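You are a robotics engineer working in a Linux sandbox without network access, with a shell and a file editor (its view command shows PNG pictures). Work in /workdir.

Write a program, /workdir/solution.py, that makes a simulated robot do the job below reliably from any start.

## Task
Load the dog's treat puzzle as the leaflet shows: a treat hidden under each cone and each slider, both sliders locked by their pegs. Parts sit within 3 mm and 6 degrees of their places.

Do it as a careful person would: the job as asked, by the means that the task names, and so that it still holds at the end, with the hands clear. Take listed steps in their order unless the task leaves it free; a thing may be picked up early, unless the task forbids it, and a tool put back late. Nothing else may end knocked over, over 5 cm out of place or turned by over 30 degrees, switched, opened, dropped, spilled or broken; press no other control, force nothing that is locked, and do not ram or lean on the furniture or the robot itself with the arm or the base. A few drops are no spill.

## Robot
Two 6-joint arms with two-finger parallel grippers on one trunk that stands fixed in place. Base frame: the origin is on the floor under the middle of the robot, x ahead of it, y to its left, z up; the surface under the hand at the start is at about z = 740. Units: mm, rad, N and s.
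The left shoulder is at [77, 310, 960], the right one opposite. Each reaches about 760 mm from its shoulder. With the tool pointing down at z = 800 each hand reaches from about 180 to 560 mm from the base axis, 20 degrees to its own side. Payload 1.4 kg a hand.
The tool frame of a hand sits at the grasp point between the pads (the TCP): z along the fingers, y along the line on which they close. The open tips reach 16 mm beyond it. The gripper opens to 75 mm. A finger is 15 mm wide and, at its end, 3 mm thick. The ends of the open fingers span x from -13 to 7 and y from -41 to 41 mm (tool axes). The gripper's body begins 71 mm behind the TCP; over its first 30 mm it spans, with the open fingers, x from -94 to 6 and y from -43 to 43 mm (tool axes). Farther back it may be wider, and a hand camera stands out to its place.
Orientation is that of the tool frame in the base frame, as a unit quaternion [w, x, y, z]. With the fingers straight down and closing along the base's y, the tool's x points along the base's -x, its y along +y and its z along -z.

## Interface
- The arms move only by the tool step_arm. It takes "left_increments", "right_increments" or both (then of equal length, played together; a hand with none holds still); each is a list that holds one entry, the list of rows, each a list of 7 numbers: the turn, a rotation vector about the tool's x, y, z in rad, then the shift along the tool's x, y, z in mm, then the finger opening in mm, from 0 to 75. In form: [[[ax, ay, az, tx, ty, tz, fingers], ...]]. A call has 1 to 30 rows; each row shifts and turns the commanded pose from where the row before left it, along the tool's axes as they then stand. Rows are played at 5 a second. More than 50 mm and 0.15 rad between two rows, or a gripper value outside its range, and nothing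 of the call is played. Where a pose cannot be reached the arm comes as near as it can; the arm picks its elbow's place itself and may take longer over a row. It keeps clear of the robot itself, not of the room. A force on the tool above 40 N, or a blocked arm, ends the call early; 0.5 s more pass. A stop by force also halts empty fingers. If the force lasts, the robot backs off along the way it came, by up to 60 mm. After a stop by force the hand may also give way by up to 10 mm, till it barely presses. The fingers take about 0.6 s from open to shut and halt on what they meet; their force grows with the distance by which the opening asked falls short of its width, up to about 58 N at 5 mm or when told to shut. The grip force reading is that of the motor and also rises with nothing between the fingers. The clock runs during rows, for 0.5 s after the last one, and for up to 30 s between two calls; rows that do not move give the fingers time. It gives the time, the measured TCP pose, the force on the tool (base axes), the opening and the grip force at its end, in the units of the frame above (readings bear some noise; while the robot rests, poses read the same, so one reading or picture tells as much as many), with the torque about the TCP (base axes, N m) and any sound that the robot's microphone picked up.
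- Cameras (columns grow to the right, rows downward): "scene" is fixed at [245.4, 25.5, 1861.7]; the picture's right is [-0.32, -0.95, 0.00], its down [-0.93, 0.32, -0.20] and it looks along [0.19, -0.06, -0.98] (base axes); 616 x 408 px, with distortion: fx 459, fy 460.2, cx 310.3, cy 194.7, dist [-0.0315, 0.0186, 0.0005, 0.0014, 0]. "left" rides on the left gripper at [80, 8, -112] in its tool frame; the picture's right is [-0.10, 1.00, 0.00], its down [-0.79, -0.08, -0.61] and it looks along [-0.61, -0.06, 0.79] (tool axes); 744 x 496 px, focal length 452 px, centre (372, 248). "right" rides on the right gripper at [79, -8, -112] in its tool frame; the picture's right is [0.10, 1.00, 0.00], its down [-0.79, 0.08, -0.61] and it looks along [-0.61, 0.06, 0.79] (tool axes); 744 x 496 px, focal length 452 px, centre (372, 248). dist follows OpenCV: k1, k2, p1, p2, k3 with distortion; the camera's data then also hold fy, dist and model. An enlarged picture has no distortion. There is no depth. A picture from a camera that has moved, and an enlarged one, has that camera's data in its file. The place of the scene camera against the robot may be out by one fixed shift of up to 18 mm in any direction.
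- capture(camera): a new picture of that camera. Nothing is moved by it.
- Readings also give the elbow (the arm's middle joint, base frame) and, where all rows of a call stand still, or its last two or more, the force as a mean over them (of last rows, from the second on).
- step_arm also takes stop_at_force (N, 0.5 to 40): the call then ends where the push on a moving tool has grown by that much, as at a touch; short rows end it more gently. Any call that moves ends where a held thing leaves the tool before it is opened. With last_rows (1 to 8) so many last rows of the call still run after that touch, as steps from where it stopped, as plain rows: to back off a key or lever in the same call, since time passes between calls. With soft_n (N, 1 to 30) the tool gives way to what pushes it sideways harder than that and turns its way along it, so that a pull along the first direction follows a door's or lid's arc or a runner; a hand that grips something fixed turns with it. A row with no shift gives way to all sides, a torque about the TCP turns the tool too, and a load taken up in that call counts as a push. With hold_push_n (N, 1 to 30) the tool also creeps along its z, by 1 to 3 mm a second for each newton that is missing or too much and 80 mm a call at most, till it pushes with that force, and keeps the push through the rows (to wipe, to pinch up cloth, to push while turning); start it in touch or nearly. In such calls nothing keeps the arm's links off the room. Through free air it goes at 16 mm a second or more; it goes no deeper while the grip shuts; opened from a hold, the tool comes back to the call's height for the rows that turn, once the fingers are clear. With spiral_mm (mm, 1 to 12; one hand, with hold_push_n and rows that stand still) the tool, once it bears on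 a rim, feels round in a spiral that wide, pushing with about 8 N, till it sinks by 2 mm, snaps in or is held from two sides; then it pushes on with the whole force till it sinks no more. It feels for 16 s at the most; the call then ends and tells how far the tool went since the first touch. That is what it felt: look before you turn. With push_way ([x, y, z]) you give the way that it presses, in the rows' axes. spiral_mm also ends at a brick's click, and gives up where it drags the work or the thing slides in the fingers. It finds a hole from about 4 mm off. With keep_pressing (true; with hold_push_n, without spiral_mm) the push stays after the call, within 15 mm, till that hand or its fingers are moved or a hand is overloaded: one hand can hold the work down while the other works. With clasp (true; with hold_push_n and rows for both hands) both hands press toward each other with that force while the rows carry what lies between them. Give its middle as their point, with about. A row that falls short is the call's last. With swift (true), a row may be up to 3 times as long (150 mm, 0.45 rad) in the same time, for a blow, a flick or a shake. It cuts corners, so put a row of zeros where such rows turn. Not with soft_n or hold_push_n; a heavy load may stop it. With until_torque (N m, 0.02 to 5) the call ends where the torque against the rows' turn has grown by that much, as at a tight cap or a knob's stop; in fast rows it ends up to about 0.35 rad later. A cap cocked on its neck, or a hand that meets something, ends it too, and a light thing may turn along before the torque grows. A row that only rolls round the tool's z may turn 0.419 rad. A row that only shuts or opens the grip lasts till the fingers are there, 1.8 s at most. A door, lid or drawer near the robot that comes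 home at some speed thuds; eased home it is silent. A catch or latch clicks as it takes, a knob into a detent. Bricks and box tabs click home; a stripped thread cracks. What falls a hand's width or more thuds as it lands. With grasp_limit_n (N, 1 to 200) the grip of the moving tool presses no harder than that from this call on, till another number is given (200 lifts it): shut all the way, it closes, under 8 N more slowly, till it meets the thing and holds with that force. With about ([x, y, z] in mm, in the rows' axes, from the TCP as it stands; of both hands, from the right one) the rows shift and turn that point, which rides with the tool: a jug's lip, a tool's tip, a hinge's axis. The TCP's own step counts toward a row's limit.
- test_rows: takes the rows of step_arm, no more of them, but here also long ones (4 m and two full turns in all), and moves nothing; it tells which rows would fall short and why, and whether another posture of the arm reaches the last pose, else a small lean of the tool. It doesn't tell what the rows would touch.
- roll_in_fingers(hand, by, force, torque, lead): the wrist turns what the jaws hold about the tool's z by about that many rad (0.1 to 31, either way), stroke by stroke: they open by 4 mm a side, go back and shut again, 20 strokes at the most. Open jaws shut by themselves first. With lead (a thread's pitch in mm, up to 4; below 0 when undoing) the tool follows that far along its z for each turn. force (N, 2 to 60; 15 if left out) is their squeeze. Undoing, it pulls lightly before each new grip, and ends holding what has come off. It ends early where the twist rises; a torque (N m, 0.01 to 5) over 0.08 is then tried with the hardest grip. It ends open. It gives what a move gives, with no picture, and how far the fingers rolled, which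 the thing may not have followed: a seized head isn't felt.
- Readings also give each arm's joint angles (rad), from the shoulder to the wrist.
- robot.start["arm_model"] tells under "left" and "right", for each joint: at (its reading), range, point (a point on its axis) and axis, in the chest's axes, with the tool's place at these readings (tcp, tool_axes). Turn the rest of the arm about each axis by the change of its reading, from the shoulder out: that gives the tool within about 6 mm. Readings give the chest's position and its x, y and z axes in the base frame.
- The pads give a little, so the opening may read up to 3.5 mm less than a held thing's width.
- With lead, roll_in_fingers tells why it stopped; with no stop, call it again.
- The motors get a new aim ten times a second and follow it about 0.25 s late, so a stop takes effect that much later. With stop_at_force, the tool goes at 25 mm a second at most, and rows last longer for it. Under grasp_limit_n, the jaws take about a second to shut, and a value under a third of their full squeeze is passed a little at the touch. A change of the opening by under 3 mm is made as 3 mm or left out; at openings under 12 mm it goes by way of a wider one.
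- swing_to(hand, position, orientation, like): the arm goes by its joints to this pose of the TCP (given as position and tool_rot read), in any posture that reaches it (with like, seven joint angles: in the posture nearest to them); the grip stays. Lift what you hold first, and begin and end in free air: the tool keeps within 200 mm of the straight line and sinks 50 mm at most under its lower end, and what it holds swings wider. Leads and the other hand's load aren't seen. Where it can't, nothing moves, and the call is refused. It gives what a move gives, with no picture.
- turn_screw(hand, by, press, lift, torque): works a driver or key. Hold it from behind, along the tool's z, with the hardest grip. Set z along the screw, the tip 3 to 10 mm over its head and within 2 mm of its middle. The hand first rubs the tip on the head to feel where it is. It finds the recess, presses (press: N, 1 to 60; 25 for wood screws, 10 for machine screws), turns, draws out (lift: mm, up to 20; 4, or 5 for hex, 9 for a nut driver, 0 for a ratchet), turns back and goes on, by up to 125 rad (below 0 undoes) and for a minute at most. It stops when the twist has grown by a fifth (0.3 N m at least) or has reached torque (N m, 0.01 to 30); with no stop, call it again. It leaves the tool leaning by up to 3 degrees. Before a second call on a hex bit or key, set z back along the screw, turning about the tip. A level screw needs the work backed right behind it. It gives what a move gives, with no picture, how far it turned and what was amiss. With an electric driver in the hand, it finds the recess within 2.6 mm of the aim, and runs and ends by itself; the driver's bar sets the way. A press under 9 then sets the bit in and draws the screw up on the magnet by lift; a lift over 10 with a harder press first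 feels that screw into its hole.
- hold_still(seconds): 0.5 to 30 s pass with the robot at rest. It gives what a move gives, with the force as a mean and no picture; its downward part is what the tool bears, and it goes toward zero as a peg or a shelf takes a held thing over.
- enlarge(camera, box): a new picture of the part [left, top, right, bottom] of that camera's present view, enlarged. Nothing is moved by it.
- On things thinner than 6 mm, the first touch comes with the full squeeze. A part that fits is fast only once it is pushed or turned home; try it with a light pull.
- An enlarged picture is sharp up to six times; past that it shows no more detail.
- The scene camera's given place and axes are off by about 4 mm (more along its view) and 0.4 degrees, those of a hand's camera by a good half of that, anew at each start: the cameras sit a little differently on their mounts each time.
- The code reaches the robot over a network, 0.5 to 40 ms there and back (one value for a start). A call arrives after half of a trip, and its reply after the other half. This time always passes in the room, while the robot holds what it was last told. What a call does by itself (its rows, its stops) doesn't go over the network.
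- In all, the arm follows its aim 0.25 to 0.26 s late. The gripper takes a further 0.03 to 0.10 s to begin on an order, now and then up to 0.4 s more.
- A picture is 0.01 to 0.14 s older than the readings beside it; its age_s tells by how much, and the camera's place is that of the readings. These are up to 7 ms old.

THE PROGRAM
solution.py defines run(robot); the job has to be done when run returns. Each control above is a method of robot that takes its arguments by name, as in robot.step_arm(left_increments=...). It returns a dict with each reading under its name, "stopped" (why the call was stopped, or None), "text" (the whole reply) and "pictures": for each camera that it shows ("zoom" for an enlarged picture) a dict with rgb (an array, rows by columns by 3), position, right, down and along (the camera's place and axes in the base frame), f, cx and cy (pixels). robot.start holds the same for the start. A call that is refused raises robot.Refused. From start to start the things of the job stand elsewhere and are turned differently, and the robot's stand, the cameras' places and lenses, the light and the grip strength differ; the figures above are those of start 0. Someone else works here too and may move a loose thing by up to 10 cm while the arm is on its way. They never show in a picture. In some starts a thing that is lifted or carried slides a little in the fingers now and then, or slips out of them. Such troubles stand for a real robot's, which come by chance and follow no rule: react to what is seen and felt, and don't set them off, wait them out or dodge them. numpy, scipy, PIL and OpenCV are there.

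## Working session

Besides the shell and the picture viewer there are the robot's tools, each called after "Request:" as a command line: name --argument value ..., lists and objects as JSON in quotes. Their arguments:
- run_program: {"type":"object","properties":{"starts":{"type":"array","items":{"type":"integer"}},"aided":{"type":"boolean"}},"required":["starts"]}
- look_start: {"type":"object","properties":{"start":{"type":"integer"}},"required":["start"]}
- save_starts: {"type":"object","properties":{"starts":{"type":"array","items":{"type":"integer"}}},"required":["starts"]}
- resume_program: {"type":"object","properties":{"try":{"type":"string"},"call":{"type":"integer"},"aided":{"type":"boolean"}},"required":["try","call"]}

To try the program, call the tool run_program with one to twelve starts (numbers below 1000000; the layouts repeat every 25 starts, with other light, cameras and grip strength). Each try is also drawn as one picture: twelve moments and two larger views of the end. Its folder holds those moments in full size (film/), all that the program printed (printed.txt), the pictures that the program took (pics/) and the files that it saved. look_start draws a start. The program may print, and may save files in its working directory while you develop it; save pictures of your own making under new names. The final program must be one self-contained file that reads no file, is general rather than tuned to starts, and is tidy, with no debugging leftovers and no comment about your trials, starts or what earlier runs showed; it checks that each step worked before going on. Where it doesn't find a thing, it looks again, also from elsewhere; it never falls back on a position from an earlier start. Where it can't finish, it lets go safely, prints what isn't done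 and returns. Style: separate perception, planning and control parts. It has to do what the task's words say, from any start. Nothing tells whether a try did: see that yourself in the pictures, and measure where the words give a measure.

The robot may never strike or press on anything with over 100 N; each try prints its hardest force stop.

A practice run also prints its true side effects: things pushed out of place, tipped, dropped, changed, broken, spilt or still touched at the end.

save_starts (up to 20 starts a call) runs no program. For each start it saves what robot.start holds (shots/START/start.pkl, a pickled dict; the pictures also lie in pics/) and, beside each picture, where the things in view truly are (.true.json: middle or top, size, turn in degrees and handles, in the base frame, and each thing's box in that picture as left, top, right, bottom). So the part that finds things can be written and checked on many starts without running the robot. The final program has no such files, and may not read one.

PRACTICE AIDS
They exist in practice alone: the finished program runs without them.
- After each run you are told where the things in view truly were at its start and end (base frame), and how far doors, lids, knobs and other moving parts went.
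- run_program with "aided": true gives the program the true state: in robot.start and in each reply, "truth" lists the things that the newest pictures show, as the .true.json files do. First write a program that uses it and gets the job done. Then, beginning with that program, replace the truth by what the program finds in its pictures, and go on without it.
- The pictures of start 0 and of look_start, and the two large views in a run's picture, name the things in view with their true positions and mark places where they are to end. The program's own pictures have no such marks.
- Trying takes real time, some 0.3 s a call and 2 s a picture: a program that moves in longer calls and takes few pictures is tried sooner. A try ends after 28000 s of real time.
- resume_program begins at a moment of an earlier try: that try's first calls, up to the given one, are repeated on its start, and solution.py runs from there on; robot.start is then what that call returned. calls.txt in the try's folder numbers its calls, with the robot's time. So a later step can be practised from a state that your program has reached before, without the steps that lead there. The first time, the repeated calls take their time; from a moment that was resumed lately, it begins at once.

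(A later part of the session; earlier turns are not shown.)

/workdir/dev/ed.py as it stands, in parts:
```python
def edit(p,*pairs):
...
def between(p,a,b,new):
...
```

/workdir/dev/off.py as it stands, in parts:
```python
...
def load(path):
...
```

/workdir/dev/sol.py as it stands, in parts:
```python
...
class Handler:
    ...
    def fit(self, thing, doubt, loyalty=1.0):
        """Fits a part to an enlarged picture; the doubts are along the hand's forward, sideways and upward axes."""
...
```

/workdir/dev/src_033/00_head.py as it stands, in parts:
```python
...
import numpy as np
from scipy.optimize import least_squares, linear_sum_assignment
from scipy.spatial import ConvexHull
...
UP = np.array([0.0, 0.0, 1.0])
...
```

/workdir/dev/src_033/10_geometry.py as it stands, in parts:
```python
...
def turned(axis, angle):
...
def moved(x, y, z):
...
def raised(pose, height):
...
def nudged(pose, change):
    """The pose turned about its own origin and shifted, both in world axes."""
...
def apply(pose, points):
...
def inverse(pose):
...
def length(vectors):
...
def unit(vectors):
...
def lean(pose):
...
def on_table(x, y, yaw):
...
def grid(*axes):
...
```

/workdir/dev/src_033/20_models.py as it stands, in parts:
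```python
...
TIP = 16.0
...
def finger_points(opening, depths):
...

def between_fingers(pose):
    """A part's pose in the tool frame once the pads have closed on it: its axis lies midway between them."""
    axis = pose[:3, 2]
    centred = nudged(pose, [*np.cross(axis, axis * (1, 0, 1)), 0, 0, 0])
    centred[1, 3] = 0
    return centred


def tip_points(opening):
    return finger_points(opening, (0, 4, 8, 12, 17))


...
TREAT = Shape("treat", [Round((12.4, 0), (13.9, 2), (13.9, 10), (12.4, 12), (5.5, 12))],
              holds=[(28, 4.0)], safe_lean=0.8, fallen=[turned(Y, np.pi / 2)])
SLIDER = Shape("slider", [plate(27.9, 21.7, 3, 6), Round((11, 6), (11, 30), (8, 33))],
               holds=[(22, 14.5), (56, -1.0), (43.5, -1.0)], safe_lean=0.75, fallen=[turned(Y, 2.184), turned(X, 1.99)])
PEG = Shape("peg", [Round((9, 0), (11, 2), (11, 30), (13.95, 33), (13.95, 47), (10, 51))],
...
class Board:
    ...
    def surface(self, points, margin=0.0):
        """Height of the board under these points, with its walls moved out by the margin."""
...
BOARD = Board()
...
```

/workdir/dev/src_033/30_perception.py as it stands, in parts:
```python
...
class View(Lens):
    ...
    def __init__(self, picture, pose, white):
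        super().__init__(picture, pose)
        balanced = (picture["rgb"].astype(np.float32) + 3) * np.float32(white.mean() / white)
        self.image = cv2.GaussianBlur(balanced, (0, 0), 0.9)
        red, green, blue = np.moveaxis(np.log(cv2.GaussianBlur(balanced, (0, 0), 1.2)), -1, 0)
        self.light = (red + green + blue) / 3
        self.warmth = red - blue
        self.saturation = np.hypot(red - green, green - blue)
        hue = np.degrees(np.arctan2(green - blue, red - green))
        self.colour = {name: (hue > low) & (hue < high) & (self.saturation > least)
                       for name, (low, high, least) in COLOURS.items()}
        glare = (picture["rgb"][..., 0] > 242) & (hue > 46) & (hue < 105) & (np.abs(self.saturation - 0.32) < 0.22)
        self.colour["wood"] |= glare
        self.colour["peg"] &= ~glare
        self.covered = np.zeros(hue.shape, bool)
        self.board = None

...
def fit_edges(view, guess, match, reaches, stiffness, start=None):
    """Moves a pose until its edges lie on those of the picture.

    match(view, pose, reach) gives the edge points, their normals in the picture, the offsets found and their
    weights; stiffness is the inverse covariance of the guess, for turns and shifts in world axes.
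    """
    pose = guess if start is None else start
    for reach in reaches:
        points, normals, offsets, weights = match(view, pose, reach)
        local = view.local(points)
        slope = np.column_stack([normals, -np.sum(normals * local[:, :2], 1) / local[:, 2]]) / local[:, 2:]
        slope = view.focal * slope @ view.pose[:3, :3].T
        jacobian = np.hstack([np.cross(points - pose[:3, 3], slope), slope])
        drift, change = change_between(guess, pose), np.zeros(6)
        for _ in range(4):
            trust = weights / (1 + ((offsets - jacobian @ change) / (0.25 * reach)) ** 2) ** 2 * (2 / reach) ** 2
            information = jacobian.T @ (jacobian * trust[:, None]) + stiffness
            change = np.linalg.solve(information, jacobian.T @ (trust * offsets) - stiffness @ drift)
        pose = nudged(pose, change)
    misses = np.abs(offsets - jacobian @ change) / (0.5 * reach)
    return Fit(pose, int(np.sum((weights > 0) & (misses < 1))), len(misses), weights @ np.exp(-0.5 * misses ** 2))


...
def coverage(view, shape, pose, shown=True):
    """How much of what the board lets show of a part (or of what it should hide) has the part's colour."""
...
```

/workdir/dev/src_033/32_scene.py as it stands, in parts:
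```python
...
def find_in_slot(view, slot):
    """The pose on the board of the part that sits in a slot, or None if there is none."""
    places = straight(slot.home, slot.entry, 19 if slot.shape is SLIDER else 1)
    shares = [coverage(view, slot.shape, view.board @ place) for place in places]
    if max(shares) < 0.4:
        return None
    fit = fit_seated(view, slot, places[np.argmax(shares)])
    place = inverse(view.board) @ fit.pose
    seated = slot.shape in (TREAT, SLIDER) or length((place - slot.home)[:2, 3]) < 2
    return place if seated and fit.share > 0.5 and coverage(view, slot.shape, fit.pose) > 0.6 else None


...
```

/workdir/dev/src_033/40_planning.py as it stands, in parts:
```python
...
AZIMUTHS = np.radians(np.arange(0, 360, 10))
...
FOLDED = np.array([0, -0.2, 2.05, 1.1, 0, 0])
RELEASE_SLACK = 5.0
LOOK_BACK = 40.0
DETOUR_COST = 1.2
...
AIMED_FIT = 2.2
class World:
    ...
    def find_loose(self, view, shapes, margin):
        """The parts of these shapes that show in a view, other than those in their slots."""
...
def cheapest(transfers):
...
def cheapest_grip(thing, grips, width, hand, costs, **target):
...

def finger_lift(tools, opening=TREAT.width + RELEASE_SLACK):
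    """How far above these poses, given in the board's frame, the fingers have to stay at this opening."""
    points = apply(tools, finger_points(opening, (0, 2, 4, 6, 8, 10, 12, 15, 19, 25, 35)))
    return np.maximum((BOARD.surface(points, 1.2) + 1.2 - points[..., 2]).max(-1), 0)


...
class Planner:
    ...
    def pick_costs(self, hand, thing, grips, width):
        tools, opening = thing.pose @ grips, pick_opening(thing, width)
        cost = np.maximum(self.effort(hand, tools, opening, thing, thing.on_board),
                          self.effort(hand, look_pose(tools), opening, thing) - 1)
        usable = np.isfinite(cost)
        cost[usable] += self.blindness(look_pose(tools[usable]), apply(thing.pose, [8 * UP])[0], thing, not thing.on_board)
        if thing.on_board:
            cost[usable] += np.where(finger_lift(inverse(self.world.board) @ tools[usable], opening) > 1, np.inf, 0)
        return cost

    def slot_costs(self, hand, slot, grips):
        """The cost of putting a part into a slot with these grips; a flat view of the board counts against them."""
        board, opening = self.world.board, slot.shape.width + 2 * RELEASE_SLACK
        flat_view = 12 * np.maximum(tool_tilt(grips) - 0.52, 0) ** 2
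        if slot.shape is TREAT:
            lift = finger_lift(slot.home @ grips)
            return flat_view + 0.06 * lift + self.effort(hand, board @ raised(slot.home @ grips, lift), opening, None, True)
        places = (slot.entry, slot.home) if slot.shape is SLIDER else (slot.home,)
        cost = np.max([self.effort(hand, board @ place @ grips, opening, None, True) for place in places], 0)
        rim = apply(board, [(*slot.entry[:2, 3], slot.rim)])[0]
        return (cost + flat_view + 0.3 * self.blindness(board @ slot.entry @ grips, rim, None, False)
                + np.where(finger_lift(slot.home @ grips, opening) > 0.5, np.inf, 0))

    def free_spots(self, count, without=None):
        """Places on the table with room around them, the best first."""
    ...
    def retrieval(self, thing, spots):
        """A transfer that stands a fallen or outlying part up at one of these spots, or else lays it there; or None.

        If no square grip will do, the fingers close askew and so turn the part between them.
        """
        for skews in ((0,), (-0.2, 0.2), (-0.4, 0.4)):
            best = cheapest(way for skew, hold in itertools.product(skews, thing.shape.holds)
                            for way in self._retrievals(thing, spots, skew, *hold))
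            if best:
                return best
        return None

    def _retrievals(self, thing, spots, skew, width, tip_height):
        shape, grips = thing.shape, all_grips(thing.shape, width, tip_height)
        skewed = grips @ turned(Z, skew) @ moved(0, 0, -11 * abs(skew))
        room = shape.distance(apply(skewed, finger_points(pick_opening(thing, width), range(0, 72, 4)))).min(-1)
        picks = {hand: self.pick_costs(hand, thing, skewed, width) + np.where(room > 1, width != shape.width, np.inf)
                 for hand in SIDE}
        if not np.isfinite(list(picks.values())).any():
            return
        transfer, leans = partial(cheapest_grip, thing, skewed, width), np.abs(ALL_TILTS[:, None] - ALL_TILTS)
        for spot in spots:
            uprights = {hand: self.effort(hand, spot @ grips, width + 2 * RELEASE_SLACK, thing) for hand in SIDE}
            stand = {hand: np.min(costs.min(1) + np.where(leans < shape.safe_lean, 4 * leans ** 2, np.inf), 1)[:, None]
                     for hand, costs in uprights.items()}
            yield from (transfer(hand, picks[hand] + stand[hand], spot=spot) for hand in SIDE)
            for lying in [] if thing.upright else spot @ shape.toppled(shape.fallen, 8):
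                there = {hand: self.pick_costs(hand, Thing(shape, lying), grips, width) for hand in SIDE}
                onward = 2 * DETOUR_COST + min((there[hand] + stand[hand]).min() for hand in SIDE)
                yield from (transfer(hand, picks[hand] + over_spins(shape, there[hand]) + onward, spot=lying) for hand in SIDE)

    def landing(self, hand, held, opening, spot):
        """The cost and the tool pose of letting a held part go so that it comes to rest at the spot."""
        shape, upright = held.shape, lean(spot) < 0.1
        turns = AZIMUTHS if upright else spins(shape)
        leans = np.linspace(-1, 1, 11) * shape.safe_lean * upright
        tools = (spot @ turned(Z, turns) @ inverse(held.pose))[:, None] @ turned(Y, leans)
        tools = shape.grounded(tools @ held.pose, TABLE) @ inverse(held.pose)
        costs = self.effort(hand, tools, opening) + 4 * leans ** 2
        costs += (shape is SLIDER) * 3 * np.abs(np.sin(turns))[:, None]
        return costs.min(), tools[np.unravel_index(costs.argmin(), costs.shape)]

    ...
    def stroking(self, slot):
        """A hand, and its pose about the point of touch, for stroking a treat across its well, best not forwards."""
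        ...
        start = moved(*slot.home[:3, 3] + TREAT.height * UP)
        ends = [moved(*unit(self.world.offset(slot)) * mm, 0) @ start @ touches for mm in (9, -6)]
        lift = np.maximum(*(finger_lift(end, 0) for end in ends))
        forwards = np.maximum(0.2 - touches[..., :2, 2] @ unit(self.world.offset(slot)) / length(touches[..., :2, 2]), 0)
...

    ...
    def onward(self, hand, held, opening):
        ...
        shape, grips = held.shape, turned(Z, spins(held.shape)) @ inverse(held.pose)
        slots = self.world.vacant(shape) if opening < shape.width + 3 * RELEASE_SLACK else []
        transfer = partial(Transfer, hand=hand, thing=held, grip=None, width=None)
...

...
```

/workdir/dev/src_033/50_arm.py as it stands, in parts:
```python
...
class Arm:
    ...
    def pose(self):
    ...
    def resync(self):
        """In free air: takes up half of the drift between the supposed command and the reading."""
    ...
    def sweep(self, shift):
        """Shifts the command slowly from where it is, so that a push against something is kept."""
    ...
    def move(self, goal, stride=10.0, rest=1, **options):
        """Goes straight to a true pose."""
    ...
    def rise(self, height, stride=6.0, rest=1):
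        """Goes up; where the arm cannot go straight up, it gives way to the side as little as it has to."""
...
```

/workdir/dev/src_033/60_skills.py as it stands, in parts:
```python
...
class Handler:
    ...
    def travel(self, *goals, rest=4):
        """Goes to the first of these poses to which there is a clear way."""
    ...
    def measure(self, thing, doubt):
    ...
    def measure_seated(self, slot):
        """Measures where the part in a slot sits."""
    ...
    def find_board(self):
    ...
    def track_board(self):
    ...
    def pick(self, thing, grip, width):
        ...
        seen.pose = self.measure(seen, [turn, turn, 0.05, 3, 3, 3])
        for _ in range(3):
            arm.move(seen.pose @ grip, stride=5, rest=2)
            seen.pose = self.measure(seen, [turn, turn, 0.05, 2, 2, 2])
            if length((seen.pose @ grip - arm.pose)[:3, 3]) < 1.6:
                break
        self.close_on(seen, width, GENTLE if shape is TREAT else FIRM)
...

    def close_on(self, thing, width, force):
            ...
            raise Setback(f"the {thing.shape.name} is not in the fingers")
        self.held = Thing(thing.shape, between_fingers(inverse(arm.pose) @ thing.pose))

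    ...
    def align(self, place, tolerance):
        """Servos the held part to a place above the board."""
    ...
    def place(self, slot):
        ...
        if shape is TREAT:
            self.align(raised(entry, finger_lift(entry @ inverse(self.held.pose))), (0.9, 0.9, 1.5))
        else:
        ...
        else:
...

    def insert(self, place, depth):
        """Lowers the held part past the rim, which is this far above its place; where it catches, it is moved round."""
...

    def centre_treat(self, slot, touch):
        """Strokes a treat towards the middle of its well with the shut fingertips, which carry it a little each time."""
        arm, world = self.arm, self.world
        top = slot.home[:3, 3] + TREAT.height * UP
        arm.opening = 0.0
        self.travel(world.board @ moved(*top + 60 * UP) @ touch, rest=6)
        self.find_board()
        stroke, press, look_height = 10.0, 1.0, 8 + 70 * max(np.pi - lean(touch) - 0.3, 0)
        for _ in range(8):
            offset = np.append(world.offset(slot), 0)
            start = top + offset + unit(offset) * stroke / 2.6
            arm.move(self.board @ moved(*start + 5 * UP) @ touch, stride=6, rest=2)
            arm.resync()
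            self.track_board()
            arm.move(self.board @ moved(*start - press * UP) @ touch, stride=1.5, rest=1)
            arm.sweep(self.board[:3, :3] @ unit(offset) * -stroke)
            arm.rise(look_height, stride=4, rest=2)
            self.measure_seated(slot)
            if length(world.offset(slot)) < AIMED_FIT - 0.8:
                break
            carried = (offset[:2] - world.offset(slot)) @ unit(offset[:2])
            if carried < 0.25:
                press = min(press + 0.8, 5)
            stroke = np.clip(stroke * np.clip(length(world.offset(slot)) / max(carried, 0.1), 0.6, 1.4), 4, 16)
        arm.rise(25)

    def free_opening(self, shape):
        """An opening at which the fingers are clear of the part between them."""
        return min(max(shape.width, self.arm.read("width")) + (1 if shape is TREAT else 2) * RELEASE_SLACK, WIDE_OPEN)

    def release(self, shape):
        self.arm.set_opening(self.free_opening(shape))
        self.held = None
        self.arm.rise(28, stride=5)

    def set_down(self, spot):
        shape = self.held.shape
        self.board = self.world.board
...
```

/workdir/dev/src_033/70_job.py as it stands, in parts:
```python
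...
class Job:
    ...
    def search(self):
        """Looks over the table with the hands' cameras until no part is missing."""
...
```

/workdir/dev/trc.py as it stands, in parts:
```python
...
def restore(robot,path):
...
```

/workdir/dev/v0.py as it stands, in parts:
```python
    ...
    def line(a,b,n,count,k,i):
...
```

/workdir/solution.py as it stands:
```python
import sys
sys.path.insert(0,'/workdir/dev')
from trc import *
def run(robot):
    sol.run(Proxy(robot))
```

```bash
cd /workdir/dev; cat src/35_calibration.py trc.py res.py build.py off.py /tmp/s1.py /tmp/s2.py /tmp/j3.py; cp -r src src_033
```

```text
# ---------------------------------------------------------------- perception: where the hands truly are

class Calibration:
    """Maps joint readings to true tool poses in the scene camera's frame, learnt from what the hand cameras see.

    Each arm has six joint offsets, a shift of its tool and a shift of its base; a last shift is shared by both.
    The offsets are taken to leave the tool's position unchanged in the middle of the arm's range.
    """
    ARM_DOUBT = np.concatenate([np.radians([0.6, 0.8, 1.0, 3.0, 2.2, 2.6]), [1.5, 1.5, 2.5], [2.5] * 3])
    DOUBT = np.concatenate([ARM_DOUBT, ARM_DOUBT, [9.0, 9.0, 2.0]])
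    MIDDLE = {hand: joint_angles(hand, moved(400, 280 * side, 860) @ pointing(0, 0)) for hand, side in SIDE.items()}

    def __init__(self):
        self.errors = np.zeros(len(self.DOUBT))
        self.sightings = {hand: [] for hand in SIDE}

    def _parts(self, hand, errors=None):
        """The shift of an arm's base, its joint offsets and the shift of its tool."""
        errors = self.errors if errors is None else errors
        offsets, tool, base = np.split(errors[:12] if hand == "left" else errors[12:24], [6, 9])
        middle = self.MIDDLE[hand]
        base = base + errors[24:] - (tool_pose(hand, middle + offsets) - tool_pose(hand, middle))[:3, 3]
        return moved(*base), offsets, moved(*tool)

    @property
    def robot_pose(self):
        return moved(*self.errors[24:])

    def true_pose(self, hand, q, errors=None):
        base, offsets, tool = self._parts(hand, errors)
        return base @ tool_pose(hand, q + offsets) @ tool

    def true_joints(self, hand, pose):
        base, _, tool = self._parts(hand)
        return joint_angles(hand, inverse(base) @ pose @ inverse(tool))

    def read_joints(self, hand, pose):
        """The joint readings at which the tool truly has this pose."""
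        return self.true_joints(hand, pose) - self._parts(hand)[1]

    def room(self, hand, q):
        """How far the joints are from their limits at these readings, whether the readings are right or not."""
        offsets = self._parts(hand)[1]
        return np.minimum(q + np.minimum(offsets, 0) - JOINT_LOW, JOINT_HIGH - q - np.maximum(offsets, 0))

    def forget(self, hand):
        self.sightings[hand] = []

    def learn(self, hand, q, seen, known, doubt):
        """Takes in points, as the hand saw them under the present mapping and as the scene camera knows them."""
        in_tool = apply(inverse(self.true_pose(hand, q)), seen)
        self.sightings[hand] += [np.concatenate([q, a, b, doubt]) for a, b in zip(in_tool, known)]
        tables = {name: np.array(rows) for name, rows in self.sightings.items() if rows}

        def misfit(scaled):
            gaps = [(apply(self.true_pose(name, rows[:, :6], scaled * self.DOUBT), rows[:, None, 6:9])[:, 0]
                     - rows[:, 9:12]) / rows[:, 12:] for name, rows in tables.items()]
            gaps = np.vstack(gaps).ravel()
            return np.concatenate([gaps / (1 + (gaps / 3) ** 2) ** 0.25, scaled])

        self.errors = least_squares(misfit, self.errors / self.DOUBT, max_nfev=15).x * self.DOUBT


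"""debug monkeypatches"""
from dbg import *
import sol,time,os
LOG=open('log.txt','w',buffering=1);N=[0];TR=[None];REC={}
D=np.array([57.3,57.3,57.3,1,1,1])
def log(*a): print(f'[{N[0]}]',*a,file=LOG)
class Proxy:
    verbose=0
    def __init__(s,r): s.r=r;s.start=r.start;s.Refused=r.Refused
    def __getattr__(s,name):
        f=getattr(s.r,name)
        def g(**k):
            r=f(**k);N[0]+=1
            if 'truth' in r: TR[0]=r['truth']
            if name=='step_arm':
                h='left' if 'left_increments' in k else 'right';rows=k[h+'_increments'][0]
                o={a:b for a,b in k.items() if 'incr' not in a}
                s.last=f"  step {h[0]} n={len(rows)} t={r['time_s']:.0f} {o or ''} F={np.array(r[h+'_contact_force'])} w={r[h+'_width']} g={r[h+'_grasp_force']}"+(f" STOP {r['stopped']}" if r['stopped'] else '')
                extra=[l for l in r['text'].split('\n') if not l.startswith(('left','right','time_s','chest'))]
                extra+=[l for l in r['text'].split('\n') if 'out of reach' in l]
                if extra: log('  TEXT',' / '.join(extra)[:400])
                if getattr(s,'verbose',0): log(r['text'],[k for k in r])
            return r
        return g
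def wrap(obj,name,after=None,before=None):
    f=getattr(obj,name)
    def g(*a,**k):
        if before: before(*a,**k)
        r=f(*a,**k)
        if after: after(r,*a,**k)
        return r
    setattr(obj,name,g)
os.makedirs('d',exist_ok=True)
def sv(name,im): cv2.imwrite(f'd/{N[0]:04d}_{name}.jpg',im,[1,88])
def rec(kind,view,**k):
    pickle.dump(dict(kind=kind,n=N[0],pic=view.pic,pose=view.pose,white=view.white,covered=np.packbits(view.covered),board=view.board,**k),open(f'd/{N[0]:04d}_{kind}.pkl','wb'))
def a_view(r,self,picture,pose,white): self.pic={k:picture[k] for k in ('f','cx','cy')};self.pic['png']=cv2.imencode('.png',picture['rgb'])[1];self.white=white
wrap(View,'__init__',a_view)
wrap(Arm,'play',lambda r,s,*a,**k:log(s.robot.last,'lag',(s.reading-s.command)[:3,3],'q',np.degrees(s.joints).round()))
def a_part(f,view,shape,guess,doubt,*a,**k):
    if QUIET[0]: return
    log(f' fit {shape.name} {f.matched}/{f.expected}',change_between(guess,f.pose)*D,'at',f.pose[:3,3]);sv(shape.name,label(draw_part(view,shape,f.pose),str(N[0])));rec('part',view,shape=shape.name,guess=guess,doubt=doubt,fit=f.pose)
wrap(sol,'fit_part',a_part)
def a_board(f,view,guess,doubt,*a,**k):
    if view.eye[2]>1200: return
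    log(f' fit board {f.matched}/{f.expected}',change_between(guess,f.pose)*D);sv('board',label(draw_board(view,f.pose),str(N[0])));rec('board',view,guess=guess,doubt=doubt,fit=f.pose)
wrap(sol,'fit_board',a_board)
QUIET=[0]
def a_slide(r,v,sh,g,*a):
    if not QUIET[0]: log(' slide',(r.pose-g)[:3,3],round(r.share,2));sv('look',draw_part(v,sh,r.pose));rec('look',v,shape=sh.name,guess=g)
wrap(sol,'slide_onto',a_slide)
def a_search(f,view,shape,guesses,doubt):
    QUIET[0]=0;g=guesses[len(guesses)//2];log(f' SEARCH {shape.name} {f.matched}/{f.expected}',change_between(g,f.pose)*D);sv('search',label(draw_part(view,shape,f.pose),str(N[0])));rec('search',view,shape=shape.name,guesses=guesses,doubt=doubt,fit=f.pose)
wrap(sol,'search_part',a_search,lambda *a:QUIET.__setitem__(0,1))
wrap(sol,'refind_board',lambda f,view,guess:(log(f' refind board {f.matched}/{f.expected}',change_between(guess,f.pose)*D),sv('board',label(draw_board(view,f.pose),str(N[0]))),rec('refind',view,guess=guess,fit=f.pose)))
wrap(sol,'fingertip_shift',lambda r,v,tool,o:(log(' tips',r),sv('tips',bgr(v)),rec('tips',v,tool=tool,opening=o)))
def tilt(g): return int(round(np.degrees(np.arctan2(-g[2,0],-g[2,2]))))
wrap(Planner,'next_transfer',lambda t,s,*a,**k:log('TRANSFER',t and (t.hand,t.thing.shape.name,t.thing.pose[:3,3],'tilt',tilt(t.grip),t.slot and t.slot.name,round(t.cost,2))))
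wrap(Planner,'retrieval',lambda t,s,*a,**k:log('NO RETRIEVAL') if t is None else log('RIGHTING',t.hand,'width',t.width,t.thing.shape.name,t.thing.middle,'lean',np.degrees(lean(t.thing.pose)).round(),'grip tilt',tilt(t.grip),'world tilt',tilt(t.thing.pose@t.grip),'to',t.spot[:3,3],'lean',np.degrees(lean(t.spot)).round(),round(t.cost,2)))
wrap(Handler,'examine',lambda r,s,t,p:log('EXAMINED',s.hand,t.shape.name,t.middle,'axis',t.pose[:3,2],t in s.world.loose))
def a_held(r,s,*a,**k):
    if s.held is None: return
    h=s.held.pose;p=s.arm.pose@h;o=''
    if s.board is not None: b=inverse(s.board)@p;o=f'on board {b[:3,3]} axis {b[:2,2]*57.3} yaw {np.degrees(heading(b)):.1f}'
    log('  held',h[:3,3],'ax',h[:3,2],o)
wrap(Handler,'check_held',a_held)
def truth_on_board():
    T=TR[0] or [];b=[t for t in T if 'board' in t['name']]
    if not b: return
    B=on_table(*b[0]['centre'][:2],np.radians(b[0]['yaw']));o=[]
    for t in T:
        p=apply(inverse(B),[t['centre']])[0]
        if t is not b[0] and abs(p[0])<170 and abs(p[1])<110: o.append(f"{t['name'].split()[-1]} {p.round(1)} t{t['tilt']}")
    log('  TRUTH board',b[0]['centre'],b[0]['yaw'],'; '.join(o))
def a_survey(r,s,*a,**k):
    w=s.world;log('SURVEY board',w.board[:2,3],np.degrees(heading(w.board)).round(1),[(t.shape.name[0]+('' if t.upright else f'/{np.degrees(lean(t.pose)):.0f}')+'B'*int(t.on_board),*t.middle[:2].round().astype(int).tolist()) for t in w.loose],'placed',' '.join(f'{x.shape.name[0]}{w.offset(x).round(1)}' for x in w.placed));truth_on_board()
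wrap(Job,'survey',a_survey)
def odd():
    o=[(t['name'].split()[-1],t['centre'],t['tilt']) for t in TR[0] or [] if t.get('tilt',0)>8]
    if o: log('  TILTED',o)
wrap(Job,'survey',lambda *a:odd())
wrap(SceneCamera,'look',lambda v,s,p:(sv('scene',bgr(v)),rec('scene',v)))
wrap(Handler,'look_around',lambda r,s,p:log('LOOK_AROUND',s.hand,p[:3,3],[(t.shape.name[0],*t.pose[:3,3].round().astype(int).tolist()) for t in s.world.loose]))
for n in ('pick','place','set_down','release','align','insert','slide','centre_treat','reach_slider','let_go','seat'): wrap(Handler,n,before=lambda s,*a,n=n,**k:log(n.upper()))
_init=Setback.__init__
def _sb(s,*a): log('SETBACK',*a);_init(s,*a)
Setback.__init__=_sb
def ready(job,hands):
    for h in hands:
        for k in range(3):
            job.park();job.survey()
            try: job.calibrate(h);break
            except Setback: pass

wrap(Arm,'stir',before=lambda s,r:log('STIR',r))

JOB=[None]
wrap(Job,'__init__',lambda r,s,*a:JOB.__setitem__(0,s))
class Pk(pickle.Pickler):
    def persistent_id(s,o):
        if isinstance(o,Proxy): return ('robot',0)
        if isinstance(o,Slot): return ('slot',o.name)
        if isinstance(o,Shape): return ('shape',o.name)
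        if isinstance(o,np.ndarray) and o.ndim==3 and o.dtype==np.uint8: return ('img',o.shape)
def snap(tag,*extra):
    os.makedirs('state',exist_ok=True);Pk(open(f'state/{N[0]:04d}_{tag}.pkl','wb')).dump((JOB[0],extra))
def restore(robot,path):
    class U(pickle.Unpickler):
        def persistent_load(s,p): return robot if p[0]=='robot' else np.zeros(p[1],np.uint8) if p[0]=='img' else SH[p[1]] if p[0]=='shape' else [x for x in SLOTS if x.name==p[1]][0]
    job,extra=U(open(path,'rb')).load();job.world.platform=job.calibration.robot_pose;JOB[0]=job;N[0]=int(os.path.basename(path)[:4]);return job,extra
wrap(Job,'step',before=lambda s:snap('step'))
wrap(Handler,'place',before=lambda s,slot:snap('place',s,slot),after=lambda r,s,slot:snap('placed',s,slot))

def a_seat(f,view,slot,place):
    shape=slot.shape
    b=inverse(view.board)@f.pose;cov=coverage(view,shape,f.pose);who='scene' if view.eye[2]>1200 else 'hand'
    log(f' seated {who} {shape.name} {f.matched}/{f.expected} score {f.score:.0f} cov {cov:.2f}',b[:3,3],np.degrees(heading(b)).round(1));
    if who=='hand': sv('seat'+who,label(draw_part(view,shape,f.pose,draw_board(view,view.board)),str(N[0])));rec('seat'+who,view,shape=shape.name,slot=slot.name,place=place,fit=f.pose)
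wrap(sol,'fit_seated',a_seat)
wrap(Planner,'stroking',lambda r,s,slot:log('STROKING',slot.name,r[0],tilt(r[1]),np.degrees(bearing(r[1])).round()))
wrap(Planner,'sliding',lambda r,s,slot:log('SLIDING',slot.name,r[0],tilt(r[1]),np.degrees(bearing(r[1])).round()))
import sys,os
os.system('python3 /workdir/dev/build.py')
run,n=sys.argv[1:3]
open('/workdir/solution.py','w').write(f'''import sys
sys.path.insert(0,'/workdir/dev')
from trc import *
def run(robot):
    job,_=restore(Proxy(robot),'/workdir/runs/{run}/state/{int(n):04d}_step.pkl')
    job.setbacks=[]
    {sys.argv[3] if len(sys.argv)>3 else 'pass'}
    job.do()
''')
import glob,sys
src=''.join(open(f).read() for f in sorted(glob.glob('/workdir/dev/src/[0-9]*.py'))).rstrip()+'\n'
open('/workdir/dev/sol.py','w').write(src)
if len(sys.argv)>1:
    if sys.argv[1]=='final': open('/workdir/solution.py','w').write(src)
    else: open('/workdir/solution.py','w').write("import sys\nsys.path.insert(0,'/workdir/dev')\n"+open('/workdir/dev/'+sys.argv[1]+'.py').read())
from dbg import *
import glob,os,time,sol
def load(path):
    r=pickle.load(open(path,'rb'));pic=dict(r['pic']);pic['rgb']=cv2.imdecode(pic['png'],1)
    v=View(pic,r['pose'],r['white']);v.covered=np.unpackbits(r['covered'])[:v.covered.size].reshape(v.covered.shape)>0;v.board=r['board'];return v,r
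def recs(run,kind): return sorted(glob.glob(f'/workdir/runs/{run}*/d/*_{kind}.pkl'))
import sys,os; sys.path.insert(0,'/workdir/dev');os.chdir('/tmp')
from off import *
v,r=load('/workdir/runs/033_start52/d/0512_scene.pkl')
B=on_table(424.14,-158.41,np.radians(-1.5));v.board=B
im=bgr(v);m=part_mask(v,PEG)
px=v.pixels(apply(B,[(-90,50,50),(90,50,50)])).astype(int)
out=[]
for x,y in px:
    a=im[y-50:y+50,x-50:x+50].copy();b=a.copy();b[m[y-50:y+50,x-50:x+50]]=(255,0,255)
    out+=[a,b]
    rgb=cv2.imdecode(r['pic']['png'],1);print(rgb[y-12:y+13:6,x-12:x+13:6].reshape(-1,3).tolist())
cv2.imwrite('/tmp/m.png',cv2.resize(np.hstack(out),None,fx=3.5,fy=3.5))
print(v.white)
import sys,os; sys.path.insert(0,'/workdir/dev');os.chdir('/tmp')
from off import *
out=[]
for n in (125,769):
    v,r=load(f'/workdir/runs/033_start53/d/{n:04d}_scene.pkl')
    im=bgr(v);x,y=v.pixels(np.array([[568,-183,762.]]))[0].astype(int)
    out.append(im[y-70:y+70,x-70:x+70])
cv2.imwrite('/tmp/a.png',cv2.resize(np.hstack(out),None,fx=3,fy=3))
import sys,os,re; sys.path.insert(0,'/workdir/dev');os.chdir('/tmp')
from trc import *
import glob
rows=[]
for d in sorted(glob.glob('/workdir/runs/'+sys.argv[1]+'_*')):
    L=open(d+'/log.txt').read().split('\n')
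    for f in sorted(glob.glob(d+'/state/*_placed.pkl')):
        job,(h,slot)=restore(None,f)
        if slot.shape is not TREAT: continue
        n=int(os.path.basename(f)[:4]);i=max(k for k,l in enumerate(L) if l.startswith(f'[{n}]   step'))
        held=[l for l in L[:i] if ' held ' in l][-1];nums=[np.array(x.split(),float) for x in re.findall(r'\[([-\d. e]+)\]',held)[1:]]
        steps=[l for l in L[:i+1] if ' step ' in l][-3:]
        W=[float(re.search(r'w=(\S+)',l).group(1)) for l in steps];T=[float(re.search(r't=(\S+)',l).group(1)) for l in steps]
        lag=[np.array(re.search(r'lag \[([^\]]+)\]',l).group(1).split(),float) for l in steps]
        nxt=[l for l in L[i:] if 'seated scene treat' in l][:5]
        P=[np.array(re.search(r'cov \S+ \[([^\]]+)\]',l).group(1).split(),float) for l in nxt]
        P=[p for p in P if length((p-slot.home[:3,3])[:2])<6]
        if not P: continue
        tool=inverse(h.board)@h.arm.reading;b=bearing(tool);R=turned(Z,b)[:2,:2]
        jump=(P[0]-nums[2])[:2]@R
        tip=nums[2][2]+min((np.array([x,0,16])-nums[0])@nums[1] for x in (5.5,-6.5))
        rows.append((int(d[-2:]),*jump,nums[2][2],tip,np.degrees(tool_tilt(tool)),W[1],T[1]-T[0],*(lag[1]-lag[0]),'slider' in slot.name,length(jump)))
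o=np.array(rows,float);np.set_printoptions(linewidth=200,threshold=99999,precision=1,suppress=True)
print('start fwd side | z tip tilt w dt | dlag | slider jump');print(o[np.argsort(o[:,-1])])
```

```bash
cd /workdir/dev; cat ed.py; cat > /tmp/e1.py <<'EOF'
import sys; sys.path.insert(0,'/workdir/dev')
from ed import *
edit('src/20_models.py',("holds=[(28, 4.0)], safe_lean=0.8","holds=[(28, 5.7)], safe_lean=0.8"),
     ("holds=[(22, 14.5), (56","holds=[(22, 16.5), (56"))
edit('src/40_planning.py',
 ("RELEASE_SLACK = 5.0\n","RELEASE_SLACK = 10.0\nTREAT_SLACK = 3.5\n"),
 ('''def finger_lift(tools, opening=TREAT.width + RELEASE_SLACK):
    """How far above these poses, given in the board's frame, the fingers have to stay at this opening."""
    points = apply(tools, finger_points(opening, (0, 2, 4, 6, 8, 10, 12, 15, 19, 25, 35)))
    return np.maximum((BOARD.surface(points, 1.2) + 1.2 - points[..., 2]).max(-1), 0)
''','''def finger_lift(tools, opening, gap=0.0):
    """How far above these poses, given in the board's frame, the fingers have to stay to leave this gap."""
    points = apply(tools, finger_points(opening, (0, 2, 4, 6, 8, 10, 12, 15, 19, 25, 35)))
    return np.maximum((BOARD.surface(points, 1.2) + gap - points[..., 2]).max(-1), 0)


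def drop_height(tools):
    """From how high over its place a treat has to be let go, given the tool poses that would put it there."""
    return finger_lift(tools, TREAT.width + TREAT_SLACK, 1.6)
'''),
 ("@ tools[usable], opening) > 1, np.inf, 0)","@ tools[usable], opening) > 0, np.inf, 0)"),
 ("slot.shape.width + 2 * RELEASE_SLACK","slot.shape.width + RELEASE_SLACK"),
 ("lift = finger_lift(slot.home @ grips)\n            return flat_view + 0.06 * lift +","lift = drop_height(slot.home @ grips)\n            return flat_view + 0.25 * np.maximum(lift - 9, 0) +"),
 ("finger_lift(slot.home @ grips, opening) > 0.5, np.inf","finger_lift(slot.home @ grips, opening) > 0, np.inf"),
 ("width + 2 * RELEASE_SLACK, thing)","width + RELEASE_SLACK, thing)"),
 ("shape.width + 3 * RELEASE_SLACK else","shape.width + RELEASE_SLACK + 5 else"),
 ("finger_lift(end, 0) for end in ends","finger_lift(end, 0, 1.2) for end in ends"),
 ("for mm in (9, -6)]","for mm in (4, -2)]"),
)
edit('src/60_skills.py',
 ('''        for _ in range(3):
            arm.move(seen.pose @ grip, stride=5, rest=2)
            seen.pose = self.measure(seen, [turn, turn, 0.05, 2, 2, 2])
            if length((seen.pose @ grip - arm.pose)[:3, 3]) < 1.6:
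''','''        for _ in range(4):
            arm.move(seen.pose @ grip, stride=5, rest=2)
            seen.pose = self.measure(seen, [turn, turn, 0.05, 2, 2, 2])
            miss = (seen.pose @ grip - arm.pose)[:3, 3]
            if length(miss) < 1.6 and abs(miss[2]) < (0.7 if shape is TREAT else 1.6):
'''),
 ("self.align(raised(entry, finger_lift(entry @ inverse(self.held.pose))), (0.9, 0.9, 1.5))","self.align(raised(entry, drop_height(entry @ inverse(self.held.pose))), (0.9, 0.9, 0.8))"),
 ("(1 if shape is TREAT else 2) * RELEASE_SLACK","(TREAT_SLACK if shape is TREAT else RELEASE_SLACK)"),
)
between('src/60_skills.py','    def centre_treat(','    def free_opening(','''    def centre_treat(self, slot, touch):
        """Draws a treat to the middle of its well with the shut fingertips resting lightly on it."""
        arm, world = self.arm, self.world
        top = slot.home[:3, 3] + TREAT.height * UP
        arm.opening = 0.0
        self.travel(world.board @ moved(*top + 60 * UP) @ touch, rest=6)
        self.find_board()
        press, look_height = 1.0, 8 + 70 * max(np.pi - lean(touch) - 0.3, 0)
        for _ in range(6):
            offset = np.append(world.offset(slot), 0)
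            arm.move(self.board @ moved(*top + offset + 5 * UP) @ touch, stride=6, rest=2)
            arm.resync()
            self.track_board()
            arm.move(self.board @ moved(*top + offset - press * UP) @ touch, stride=1.5, rest=1)
            self.drag(-0.8 * offset, inverse(touch))
            arm.rise(look_height, stride=4, rest=2)
            self.measure_seated(slot)
            if length(world.offset(slot)) < AIMED_FIT - 0.6:
                break
            if length(offset) - length(world.offset(slot)) < 0.4:
                press += 0.8
        arm.rise(25)

    def drag(self, shift, contact):
        """Shifts a point of the tool, against friction, over the board until the camera sees that it has gone so far."""
        def position():
            self.track_board()
            return (inverse(self.board) @ self.arm.pose @ contact)[:3, 3] * (1, 1, 0)

        goal, left, given = position() + shift, shift, np.zeros(3)
        while left @ unit(shift) > 0.4 and length(given) < 30:
            step = unit(left) * max(length(left), 1.2)
            self.arm.sweep(self.board[:3, :3] @ step)
            left, given = goal - position(), given + step
        self.arm.sweep(self.board[:3, :3] @ (shift - left - given))

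''')
edit('src/00_head.py',("from scipy.optimize","from scipy.ndimage import binary_fill_holes\nfrom scipy.optimize"))
EOF
python3 /tmp/e1.py; grep -n "RELEASE_SLACK\|finger_lift" src/*.py; python3 build.py; python3 /tmp/s1.py | tail -3
```

```text
def edit(p,*pairs):
    p='/workdir/dev/'+p;s=open(p).read()
    for a,b in pairs:
        assert s.count(a)==1,(p,a,s.count(a))
        s=s.replace(a,b)
    open(p,'w').write(s)
def between(p,a,b,new):
    p='/workdir/dev/'+p;s=open(p).read();i=s.index(a);j=s.index(b,i) if b else len(s);open(p,'w').write(s[:i]+new+s[j:])
src/40_planning.py:10:RELEASE_SLACK = 10.0
src/40_planning.py:147:def finger_lift(tools, opening, gap=0.0):
src/40_planning.py:155:    return finger_lift(tools, TREAT.width + TREAT_SLACK, 1.6)
src/40_planning.py:208:            cost[usable] += np.where(finger_lift(inverse(self.world.board) @ tools[usable], opening) > 0, np.inf, 0)
src/40_planning.py:213:        board, opening = self.world.board, slot.shape.width + RELEASE_SLACK
src/40_planning.py:222:                + np.where(finger_lift(slot.home @ grips, opening) > 0, np.inf, 0))
src/40_planning.py:295:            uprights = {hand: self.effort(hand, spot @ grips, width + RELEASE_SLACK, thing) for hand in SIDE}
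src/40_planning.py:325:        lift = np.maximum(*(finger_lift(end, 0, 1.2) for end in ends))
src/40_planning.py:393:        slots = self.world.vacant(shape) if opening < shape.width + RELEASE_SLACK + 5 else []
src/60_skills.py:318:        return min(max(shape.width, self.arm.read("width")) + (TREAT_SLACK if shape is TREAT else RELEASE_SLACK), WIDE_OPEN)
[[255, 254, 144], [255, 255, 144], [255, 255, 145], [255, 255, 144], [255, 255, 141], [255, 255, 145], [255, 255, 145], [254, 254, 143], [255, 255, 144], [255, 255, 142], [255, 254, 144], [254, 254, 144], [255, 254, 144], [255, 255, 145], [254, 254, 142], [255, 255, 146], [254, 255, 145], [255, 255, 146], [255, 255, 145], [255, 255, 142], [255, 238, 104], [255, 255, 145], [255, 254, 144], [255, 255, 140], [252, 209, 52]]
[[255, 238, 104], [255, 238, 103], [255, 238, 103], [254, 236, 100], [255, 237, 101], [254, 238, 103], [255, 237, 103], [255, 237, 103], [254, 236, 101], [255, 237, 102], [255, 239, 104], [254, 237, 103], [255, 238, 103], [255, 237, 102], [255, 237, 101], [252, 222, 74], [255, 238, 104], [255, 238, 103], [255, 237, 102], [255, 237, 101], [254, 203, 39], [254, 204, 43], [248, 205, 52], [248, 202, 48], [253, 202, 43]]Traceback (most recent call last):
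  File "/tmp/s1.py", line 13, in <module>
    print(v.white)
          ^^^^^^^
AttributeError: 'View' object has no attribute 'white'
```

View /tmp/m.png

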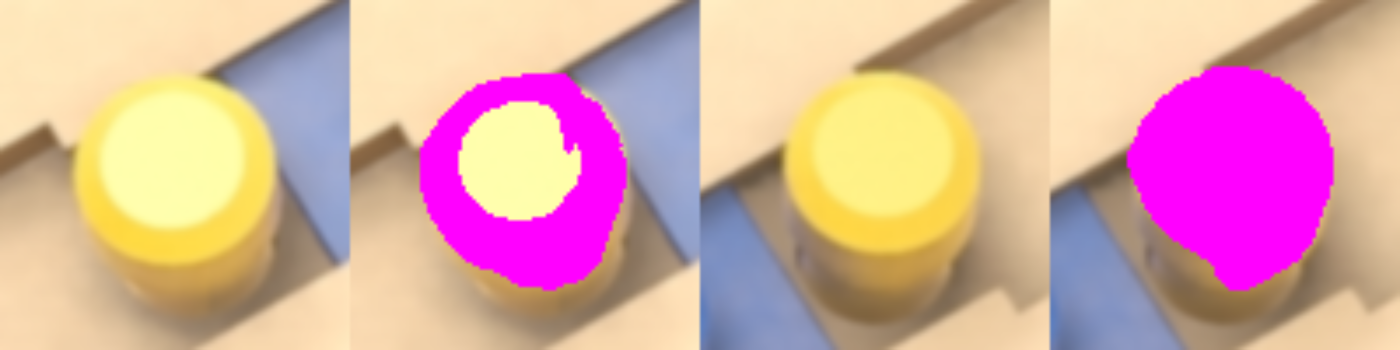

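```bash
cd /workdir/dev; cat > /tmp/e2.py <<'EOF'
import sys; sys.path.insert(0,'/workdir/dev')
from ed import *
edit('src/30_perception.py',('''        self.colour["wood"] |= glare
        self.colour["peg"] &= ~glare
''','''        self.colour["peg"] = binary_fill_holes(self.colour["peg"] & ~glare)
        self.colour["wood"] |= glare & ~self.colour["peg"]
'''))
EOF
python3 /tmp/e2.py; python3 build.py
cat > /tmp/st.py <<'EOF'
import re,glob,collections,numpy as np
D=collections.defaultdict(list)
for d in sorted(glob.glob('/workdir/runs/03[1-3]_*')):
    for l in open(d+'/log.txt'):
        m=re.search(r'seated scene (\w+) (\d+)/(\d+) score \S+ cov (\S+)',l)
        if m: D[m.group(1)].append((int(m.group(2))/max(int(m.group(3)),1),float(m.group(4)),d[-11:],l.split()[0]))
for k,v in D.items():
    a=np.array([x[:2] for x in v]);print(k,len(a),'share pct',np.percentile(a[:,0],[0,1,2,5,10,50]).round(2),'cov',np.percentile(a[:,1],[0,1,2,5,10,50]).round(2))
    c=collections.defaultdict(list)
    for x in v:
        if x[0]<0.78 or x[1]<0.7: c[x[2]].append((round(x[0],2),x[1]))
    for r,xs in c.items(): print('  ',r,len(xs),xs[:5])
EOF
python3 /tmp/st.py
```

```text
treat 1028 share pct [0.44 0.51 0.64 0.83 0.87 0.93] cov [0.47 0.69 0.86 0.89 1.   1.  ]
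   033_start53 26 [(0.64, 0.86), (0.64, 0.88), (0.59, 0.86), (0.6, 0.87), (0.61, 0.87)]
slider 363 share pct [0.76 0.8  0.81 0.84 0.86 0.94] cov [0.95 0.95 0.96 0.96 0.96 1.  ]
   /031_start4 1 [(0.76, 0.95)]
peg 250 share pct [0.87 0.88 0.89 0.9  0.91 0.96] cov [0.57 0.58 0.59 0.72 0.75 0.86]
   033_start52 12 [(0.97, 0.58), (0.96, 0.59), (0.98, 0.59), (0.97, 0.59), (0.98, 0.59)]
cone 159 share pct [0.88 0.89 0.9  0.91 0.93 0.97] cov [0.82 0.84 0.85 0.92 0.94 1.  ]
```

```bash
cd /workdir/dev; cat > /tmp/e3.py <<'EOF'
import sys; sys.path.insert(0,'/workdir/dev')
from ed import *
edit('src/32_scene.py',("if max(shares) < 0.4:","if max(shares) < 0.25:"),
("fit.share > 0.5 and coverage(view, slot.shape, fit.pose) > 0.6 else None","fit.share > max(0.68, 1.25 - coverage(view, slot.shape, fit.pose)) else None"))
EOF
python3 /tmp/e3.py; python3 build.py; cat dbg.py | head -60; ls /workdir/runs/033_start53/d | grep -i scene.pkl | head -12; grep -n "SURVEY\|TRUTH\|TILTED\|SETBACK\|TRANSFER" /workdir/runs/033_start53/log.txt | sed -n 8,24p | cut -c1-330
```

```text
from sol import *
import pickle
np.set_printoptions(precision=2,suppress=True,linewidth=170)
def bgr(view): return np.ascontiguousarray(np.clip(255*(view.image[...,::-1]/255.)**.75,0,255).astype(np.uint8))
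def dots(im,px,col,r=16):
    for p in px:
        if np.abs(p).max()<3000: cv2.circle(im,tuple(np.rint(p*16).astype(int).tolist()),r,col,-1,cv2.LINE_AA,4)
    return im
def draw_part(view,shape,pose,im=None):
    im=bgr(view) if im is None else im
    P,px,n,o=part_edges(view,shape,pose);dots(im,px[o],(0,255,0));return dots(im,px[~o],(255,255,0))
def draw_board(view,pose,im=None):
    im=bgr(view) if im is None else im
    P,px,n,o=board_edges(view,pose);return dots(im,px,(255,0,0))
def label(im,t): cv2.putText(im,t,(5,im.shape[0]-10),0,.7,(255,0,255),2);return im
SH={'treat':TREAT,'cone':CONE,'peg':PEG,'slider':SLIDER}
0006_scene.pkl
0020_scene.pkl
0024_scene.pkl
0039_scene.pkl
0043_scene.pkl
0083_scene.pkl
0087_scene.pkl
0121_scene.pkl
0125_scene.pkl
0174_scene.pkl
0178_scene.pkl
0224_scene.pkl
28:[39]   TRUTH board [483.0, -124.0, 756.0] -4.0 
29:[43] SURVEY board [ 477.34 -130.19] -3.9 [('t', 465, -456), ('t', 460, -273), ('t', 364, 60), ('t/90', 367, 176), ('t/90', 483, 243), ('s', 673, -323), ('s', 636, 80), ('p', 697, -229), ('p', 552, 323), ('c', 442, -336), ('c', 532, 100), ('c', 585, 248)] placed 
30:[43]   TRUTH board [483.0, -124.0, 756.0] -4.0 
37:[49] TRANSFER ('right', 'treat', array([363.93,  60.21, 740.  ]), 'tilt', 10, 'treat under cone 2', np.float64(0.72))
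76:[87] SURVEY board [ 477.33 -130.19] -3.9 [('t', 465, -456), ('t', 460, -273), ('t/90', 367, 176), ('t/90', 483, 243), ('s', 674, -324), ('s', 636, 80), ('p', 696, -227), ('p', 552, 323), ('c', 442, -336), ('c', 532, 100), ('c', 585, 248)] placed t[ 0.4 -0.8]
77:[87]   TRUTH board [483.0, -124.0, 756.0] -4.0 treat [  0.6 -51.1  14. ] t0
84:[93] TRANSFER ('right', 'treat', array([ 465.19, -455.7 ,  740.  ]), 'tilt', 20, 'treat under cone 3', np.float64(0.78))
120:[125] SURVEY board [ 475.65 -131.92] -4.6 [('t', 460, -273), ('t/90', 367, 176), ('t/90', 483, 243), ('s', 674, -324), ('s', 636, 80), ('p', 696, -227), ('p', 552, 323), ('c', 442, -336), ('c', 532, 100), ('c', 585, 248)] placed t[ 0.4 -1.1] t[0.6 0.2]
121:[125]   TRUTH board [481.0, -126.0, 756.0] -5.0 treat [  1.5 -51.1  14. ] t0; treat [ 91.6 -49.2  22. ] t90
122:[125]   TILTED [('treat', [568.0, -183.0, 762.0], 90)]
129:[131] TRANSFER ('left', 'treat', array([480.61, 246.76, 740.  ]), 'tilt', 20, 'treat under slider 1', np.float64(0.83))
183:[178] SURVEY board [ 475.65 -131.93] -4.6 [('t', 460, -273), ('t/90', 367, 176), ('s', 673, -323), ('s', 636, 80), ('p', 696, -227), ('p', 552, 323), ('c', 442, -336), ('c', 532, 100), ('c', 585, 248)] placed t[ 0.4 -1.1] t[0.7 0.3] t[-2.5 -0.4]
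184:[178]   TRUTH board [481.0, -126.0, 756.0] -5.0 treat [  1.5 -51.1  14. ] t0; treat [-50.4  48.8  14. ] t0; treat [ 91.6 -49.2  22. ] t90
185:[178]   TILTED [('treat', [568.0, -183.0, 762.0], 90)]
231:[228] SURVEY board [ 475.66 -131.91] -4.6 [('t', 460, -273), ('t/90', 367, 176), ('s', 674, -324), ('s', 636, 80), ('p', 696, -227), ('p', 552, 323), ('c', 442, -336), ('c', 532, 100), ('c', 585, 248)] placed t[ 0.4 -1.1] t[ 0.6 -0.3] t[1.2 0.9]
232:[228]   TRUTH board [481.0, -126.0, 756.0] -5.0 treat [  1.5 -51.1  14. ] t0; treat [-47.5  50.   14. ] t0; treat [ 91.6 -49.2  22. ] t90
233:[228]   TILTED [('treat', [568.0, -183.0, 762.0], 90)]
```

```bash
cd /workdir/dev; cat > /tmp/e4.py <<'EOF'
import sys; sys.path.insert(0,'/workdir/dev')
from ed import *
between('src/20_models.py','def between_fingers(','def tip_points(','''def by_faces(pose):
    """Whether a part, given in the tool frame, has its axis along the closing line."""
    return abs(pose[1, 2]) > 0.7


def between_fingers(shape, pose):
    """A part's pose in the tool frame once the pads have closed on it: square to them and midway between them."""
    axis = pose[:3, 2]
    squared = unit(axis * ((0, 1, 0) if by_faces(pose) else (1, 0, 1)))
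    centred = nudged(pose @ shape.middle, [*np.cross(axis, squared), 0, 0, 0])
    centred[1, 3] = 0
    return centred @ inverse(shape.middle)


''')
edit('src/60_skills.py',("between_fingers(inverse(arm.pose) @ thing.pose)","between_fingers(thing.shape, inverse(arm.pose) @ thing.pose)"))
edit('src/40_planning.py',('''            if best:
                return best
        return None
''','''            if best:
                return best
        return self.tipping(thing, spots) if thing.shape is TREAT else None

    def tipping(self, thing, spots):
        """A transfer that takes a treat that stands on edge by its faces and lets it fall flat at a spot; or None."""
        turn, flip, short = grid(AZIMUTHS, (-np.pi / 2, np.pi / 2), (3, 5, 7)).T
        grips = TREAT.middle @ turned(Z, turn) @ turned(X, flip) @ moved(0, 0, -TIP - short)
        return cheapest(cheapest_grip(thing, grips, TREAT.height, hand,
                                      self.pick_costs(hand, thing, grips, TREAT.height) + short / 5, spot=spot)
                        for hand in SIDE for spot in spots[:1])
'''),
('''        leans = np.linspace(-1, 1, 11) * shape.safe_lean * upright
        tools = (spot @ turned(Z, turns) @ inverse(held.pose))[:, None] @ turned(Y, leans)
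''','''        leans = np.array([-1.08, 1.08]) if by_faces(held.pose) else np.linspace(-1, 1, 11) * shape.safe_lean * upright
        tools = (spot @ turned(Z, turns) @ inverse(held.pose))[:, None] @ turned(X if by_faces(held.pose) else Y, leans)
'''))
EOF
python3 /tmp/e4.py; python3 build.py
cat > /tmp/t1.py <<'EOF'
import sys,os; sys.path.insert(0,'/workdir/dev');os.chdir('/tmp')
from trc import *
from off import load
job,_=restore(None,'/workdir/runs/033_start53/state/0117_step.pkl' if os.path.exists('/workdir/runs/033_start53/state/0117_step.pkl') else None)
w=job.world
v,r=load('/workdir/runs/033_start53/d/0121_scene.pkl')
w.board=on_table(475.65,-131.92,np.radians(-4.6))
for s in list(w.placed):
    if s.name=='treat under cone 3': del w.placed[s]
T=w.find_loose(v,[TREAT],2)
for t in T: print(t.middle,t.pose[:3,2],t.on_board,apply(inverse(w.board),[t.middle]))
for t in T:
    if t.on_board:
        w.loose.append(t);x=job.planner.retrieval(t,job.planner.free_spots(3,t));print(x and (x.hand,x.cost,x.width,t.pose@x.grip))
EOF
ls /workdir/runs/033_start53/state | head -12; python3 /tmp/t1.py
```

```text
0000_step.pkl
0020_step.pkl
0039_step.pkl
0065_place.pkl
0076_placed.pkl
0076_step.pkl
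0104_place.pkl
0115_placed.pkl
0115_step.pkl
0143_place.pkl
0167_placed.pkl
0167_step.pklTraceback (most recent call last):
  File "/tmp/t1.py", line 4, in <module>
    job,_=restore(None,'/workdir/runs/033_start53/state/0117_step.pkl' if os.path.exists('/workdir/runs/033_start53/state/0117_step.pkl') else None)
          ~~~~~~~^^^^^^^^^^^^^^^^^^^^^^^^^^^^^^^^^^^^^^^^^^^^^^^^^^^^^^^^^^^^^^^^^^^^^^^^^^^^^^^^^^^^^^^^^^^^^^^^^^^^^^^^^^^^^^^^^^^^^^^^^^^^^^^^^^^
  File "/workdir/dev/trc.py", line 110, in restore
    job,extra=U(open(path,'rb')).load();job.world.platform=job.calibration.robot_pose;JOB[0]=job;N[0]=int(os.path.basename(path)[:4]);return job,extra
                ~~~~^^^^^^^^^^^
TypeError: expected str, bytes or os.PathLike object, not NoneType
```

```bash
cd /workdir/dev; sed -i "s#restore(None,.*#restore(None,'/workdir/runs/033_start53/state/0115_step.pkl')#" /tmp/t1.py; python3 /tmp/t1.py
```

```text
[ 459.53 -273.27  746.  ] [0. 0. 1.] False [[  -4.73 -142.19    6.  ]]
[ 563.52 -186.55  762.54] [0.87 0.   0.5 ] True [[ 91.96 -47.41  22.54]]
[366.76 176.2  753.9 ] [0. 1. 0.] False [[-133.25  298.39   13.9 ]]
[483.11 242.84 753.9 ] [0.64 0.77 0.  ] False [[-22.62 374.15  13.9 ]]
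None
```

```bash
cd /workdir/dev; python3 res.py 033_start53 115; cat /workdir/solution.py
```

```text
import sys
sys.path.insert(0,'/workdir/dev')
from trc import *
def run(robot):
    job,_=restore(Proxy(robot),'/workdir/runs/033_start53/state/0115_step.pkl')
    job.setbacks=[]
    pass
    job.do()
```

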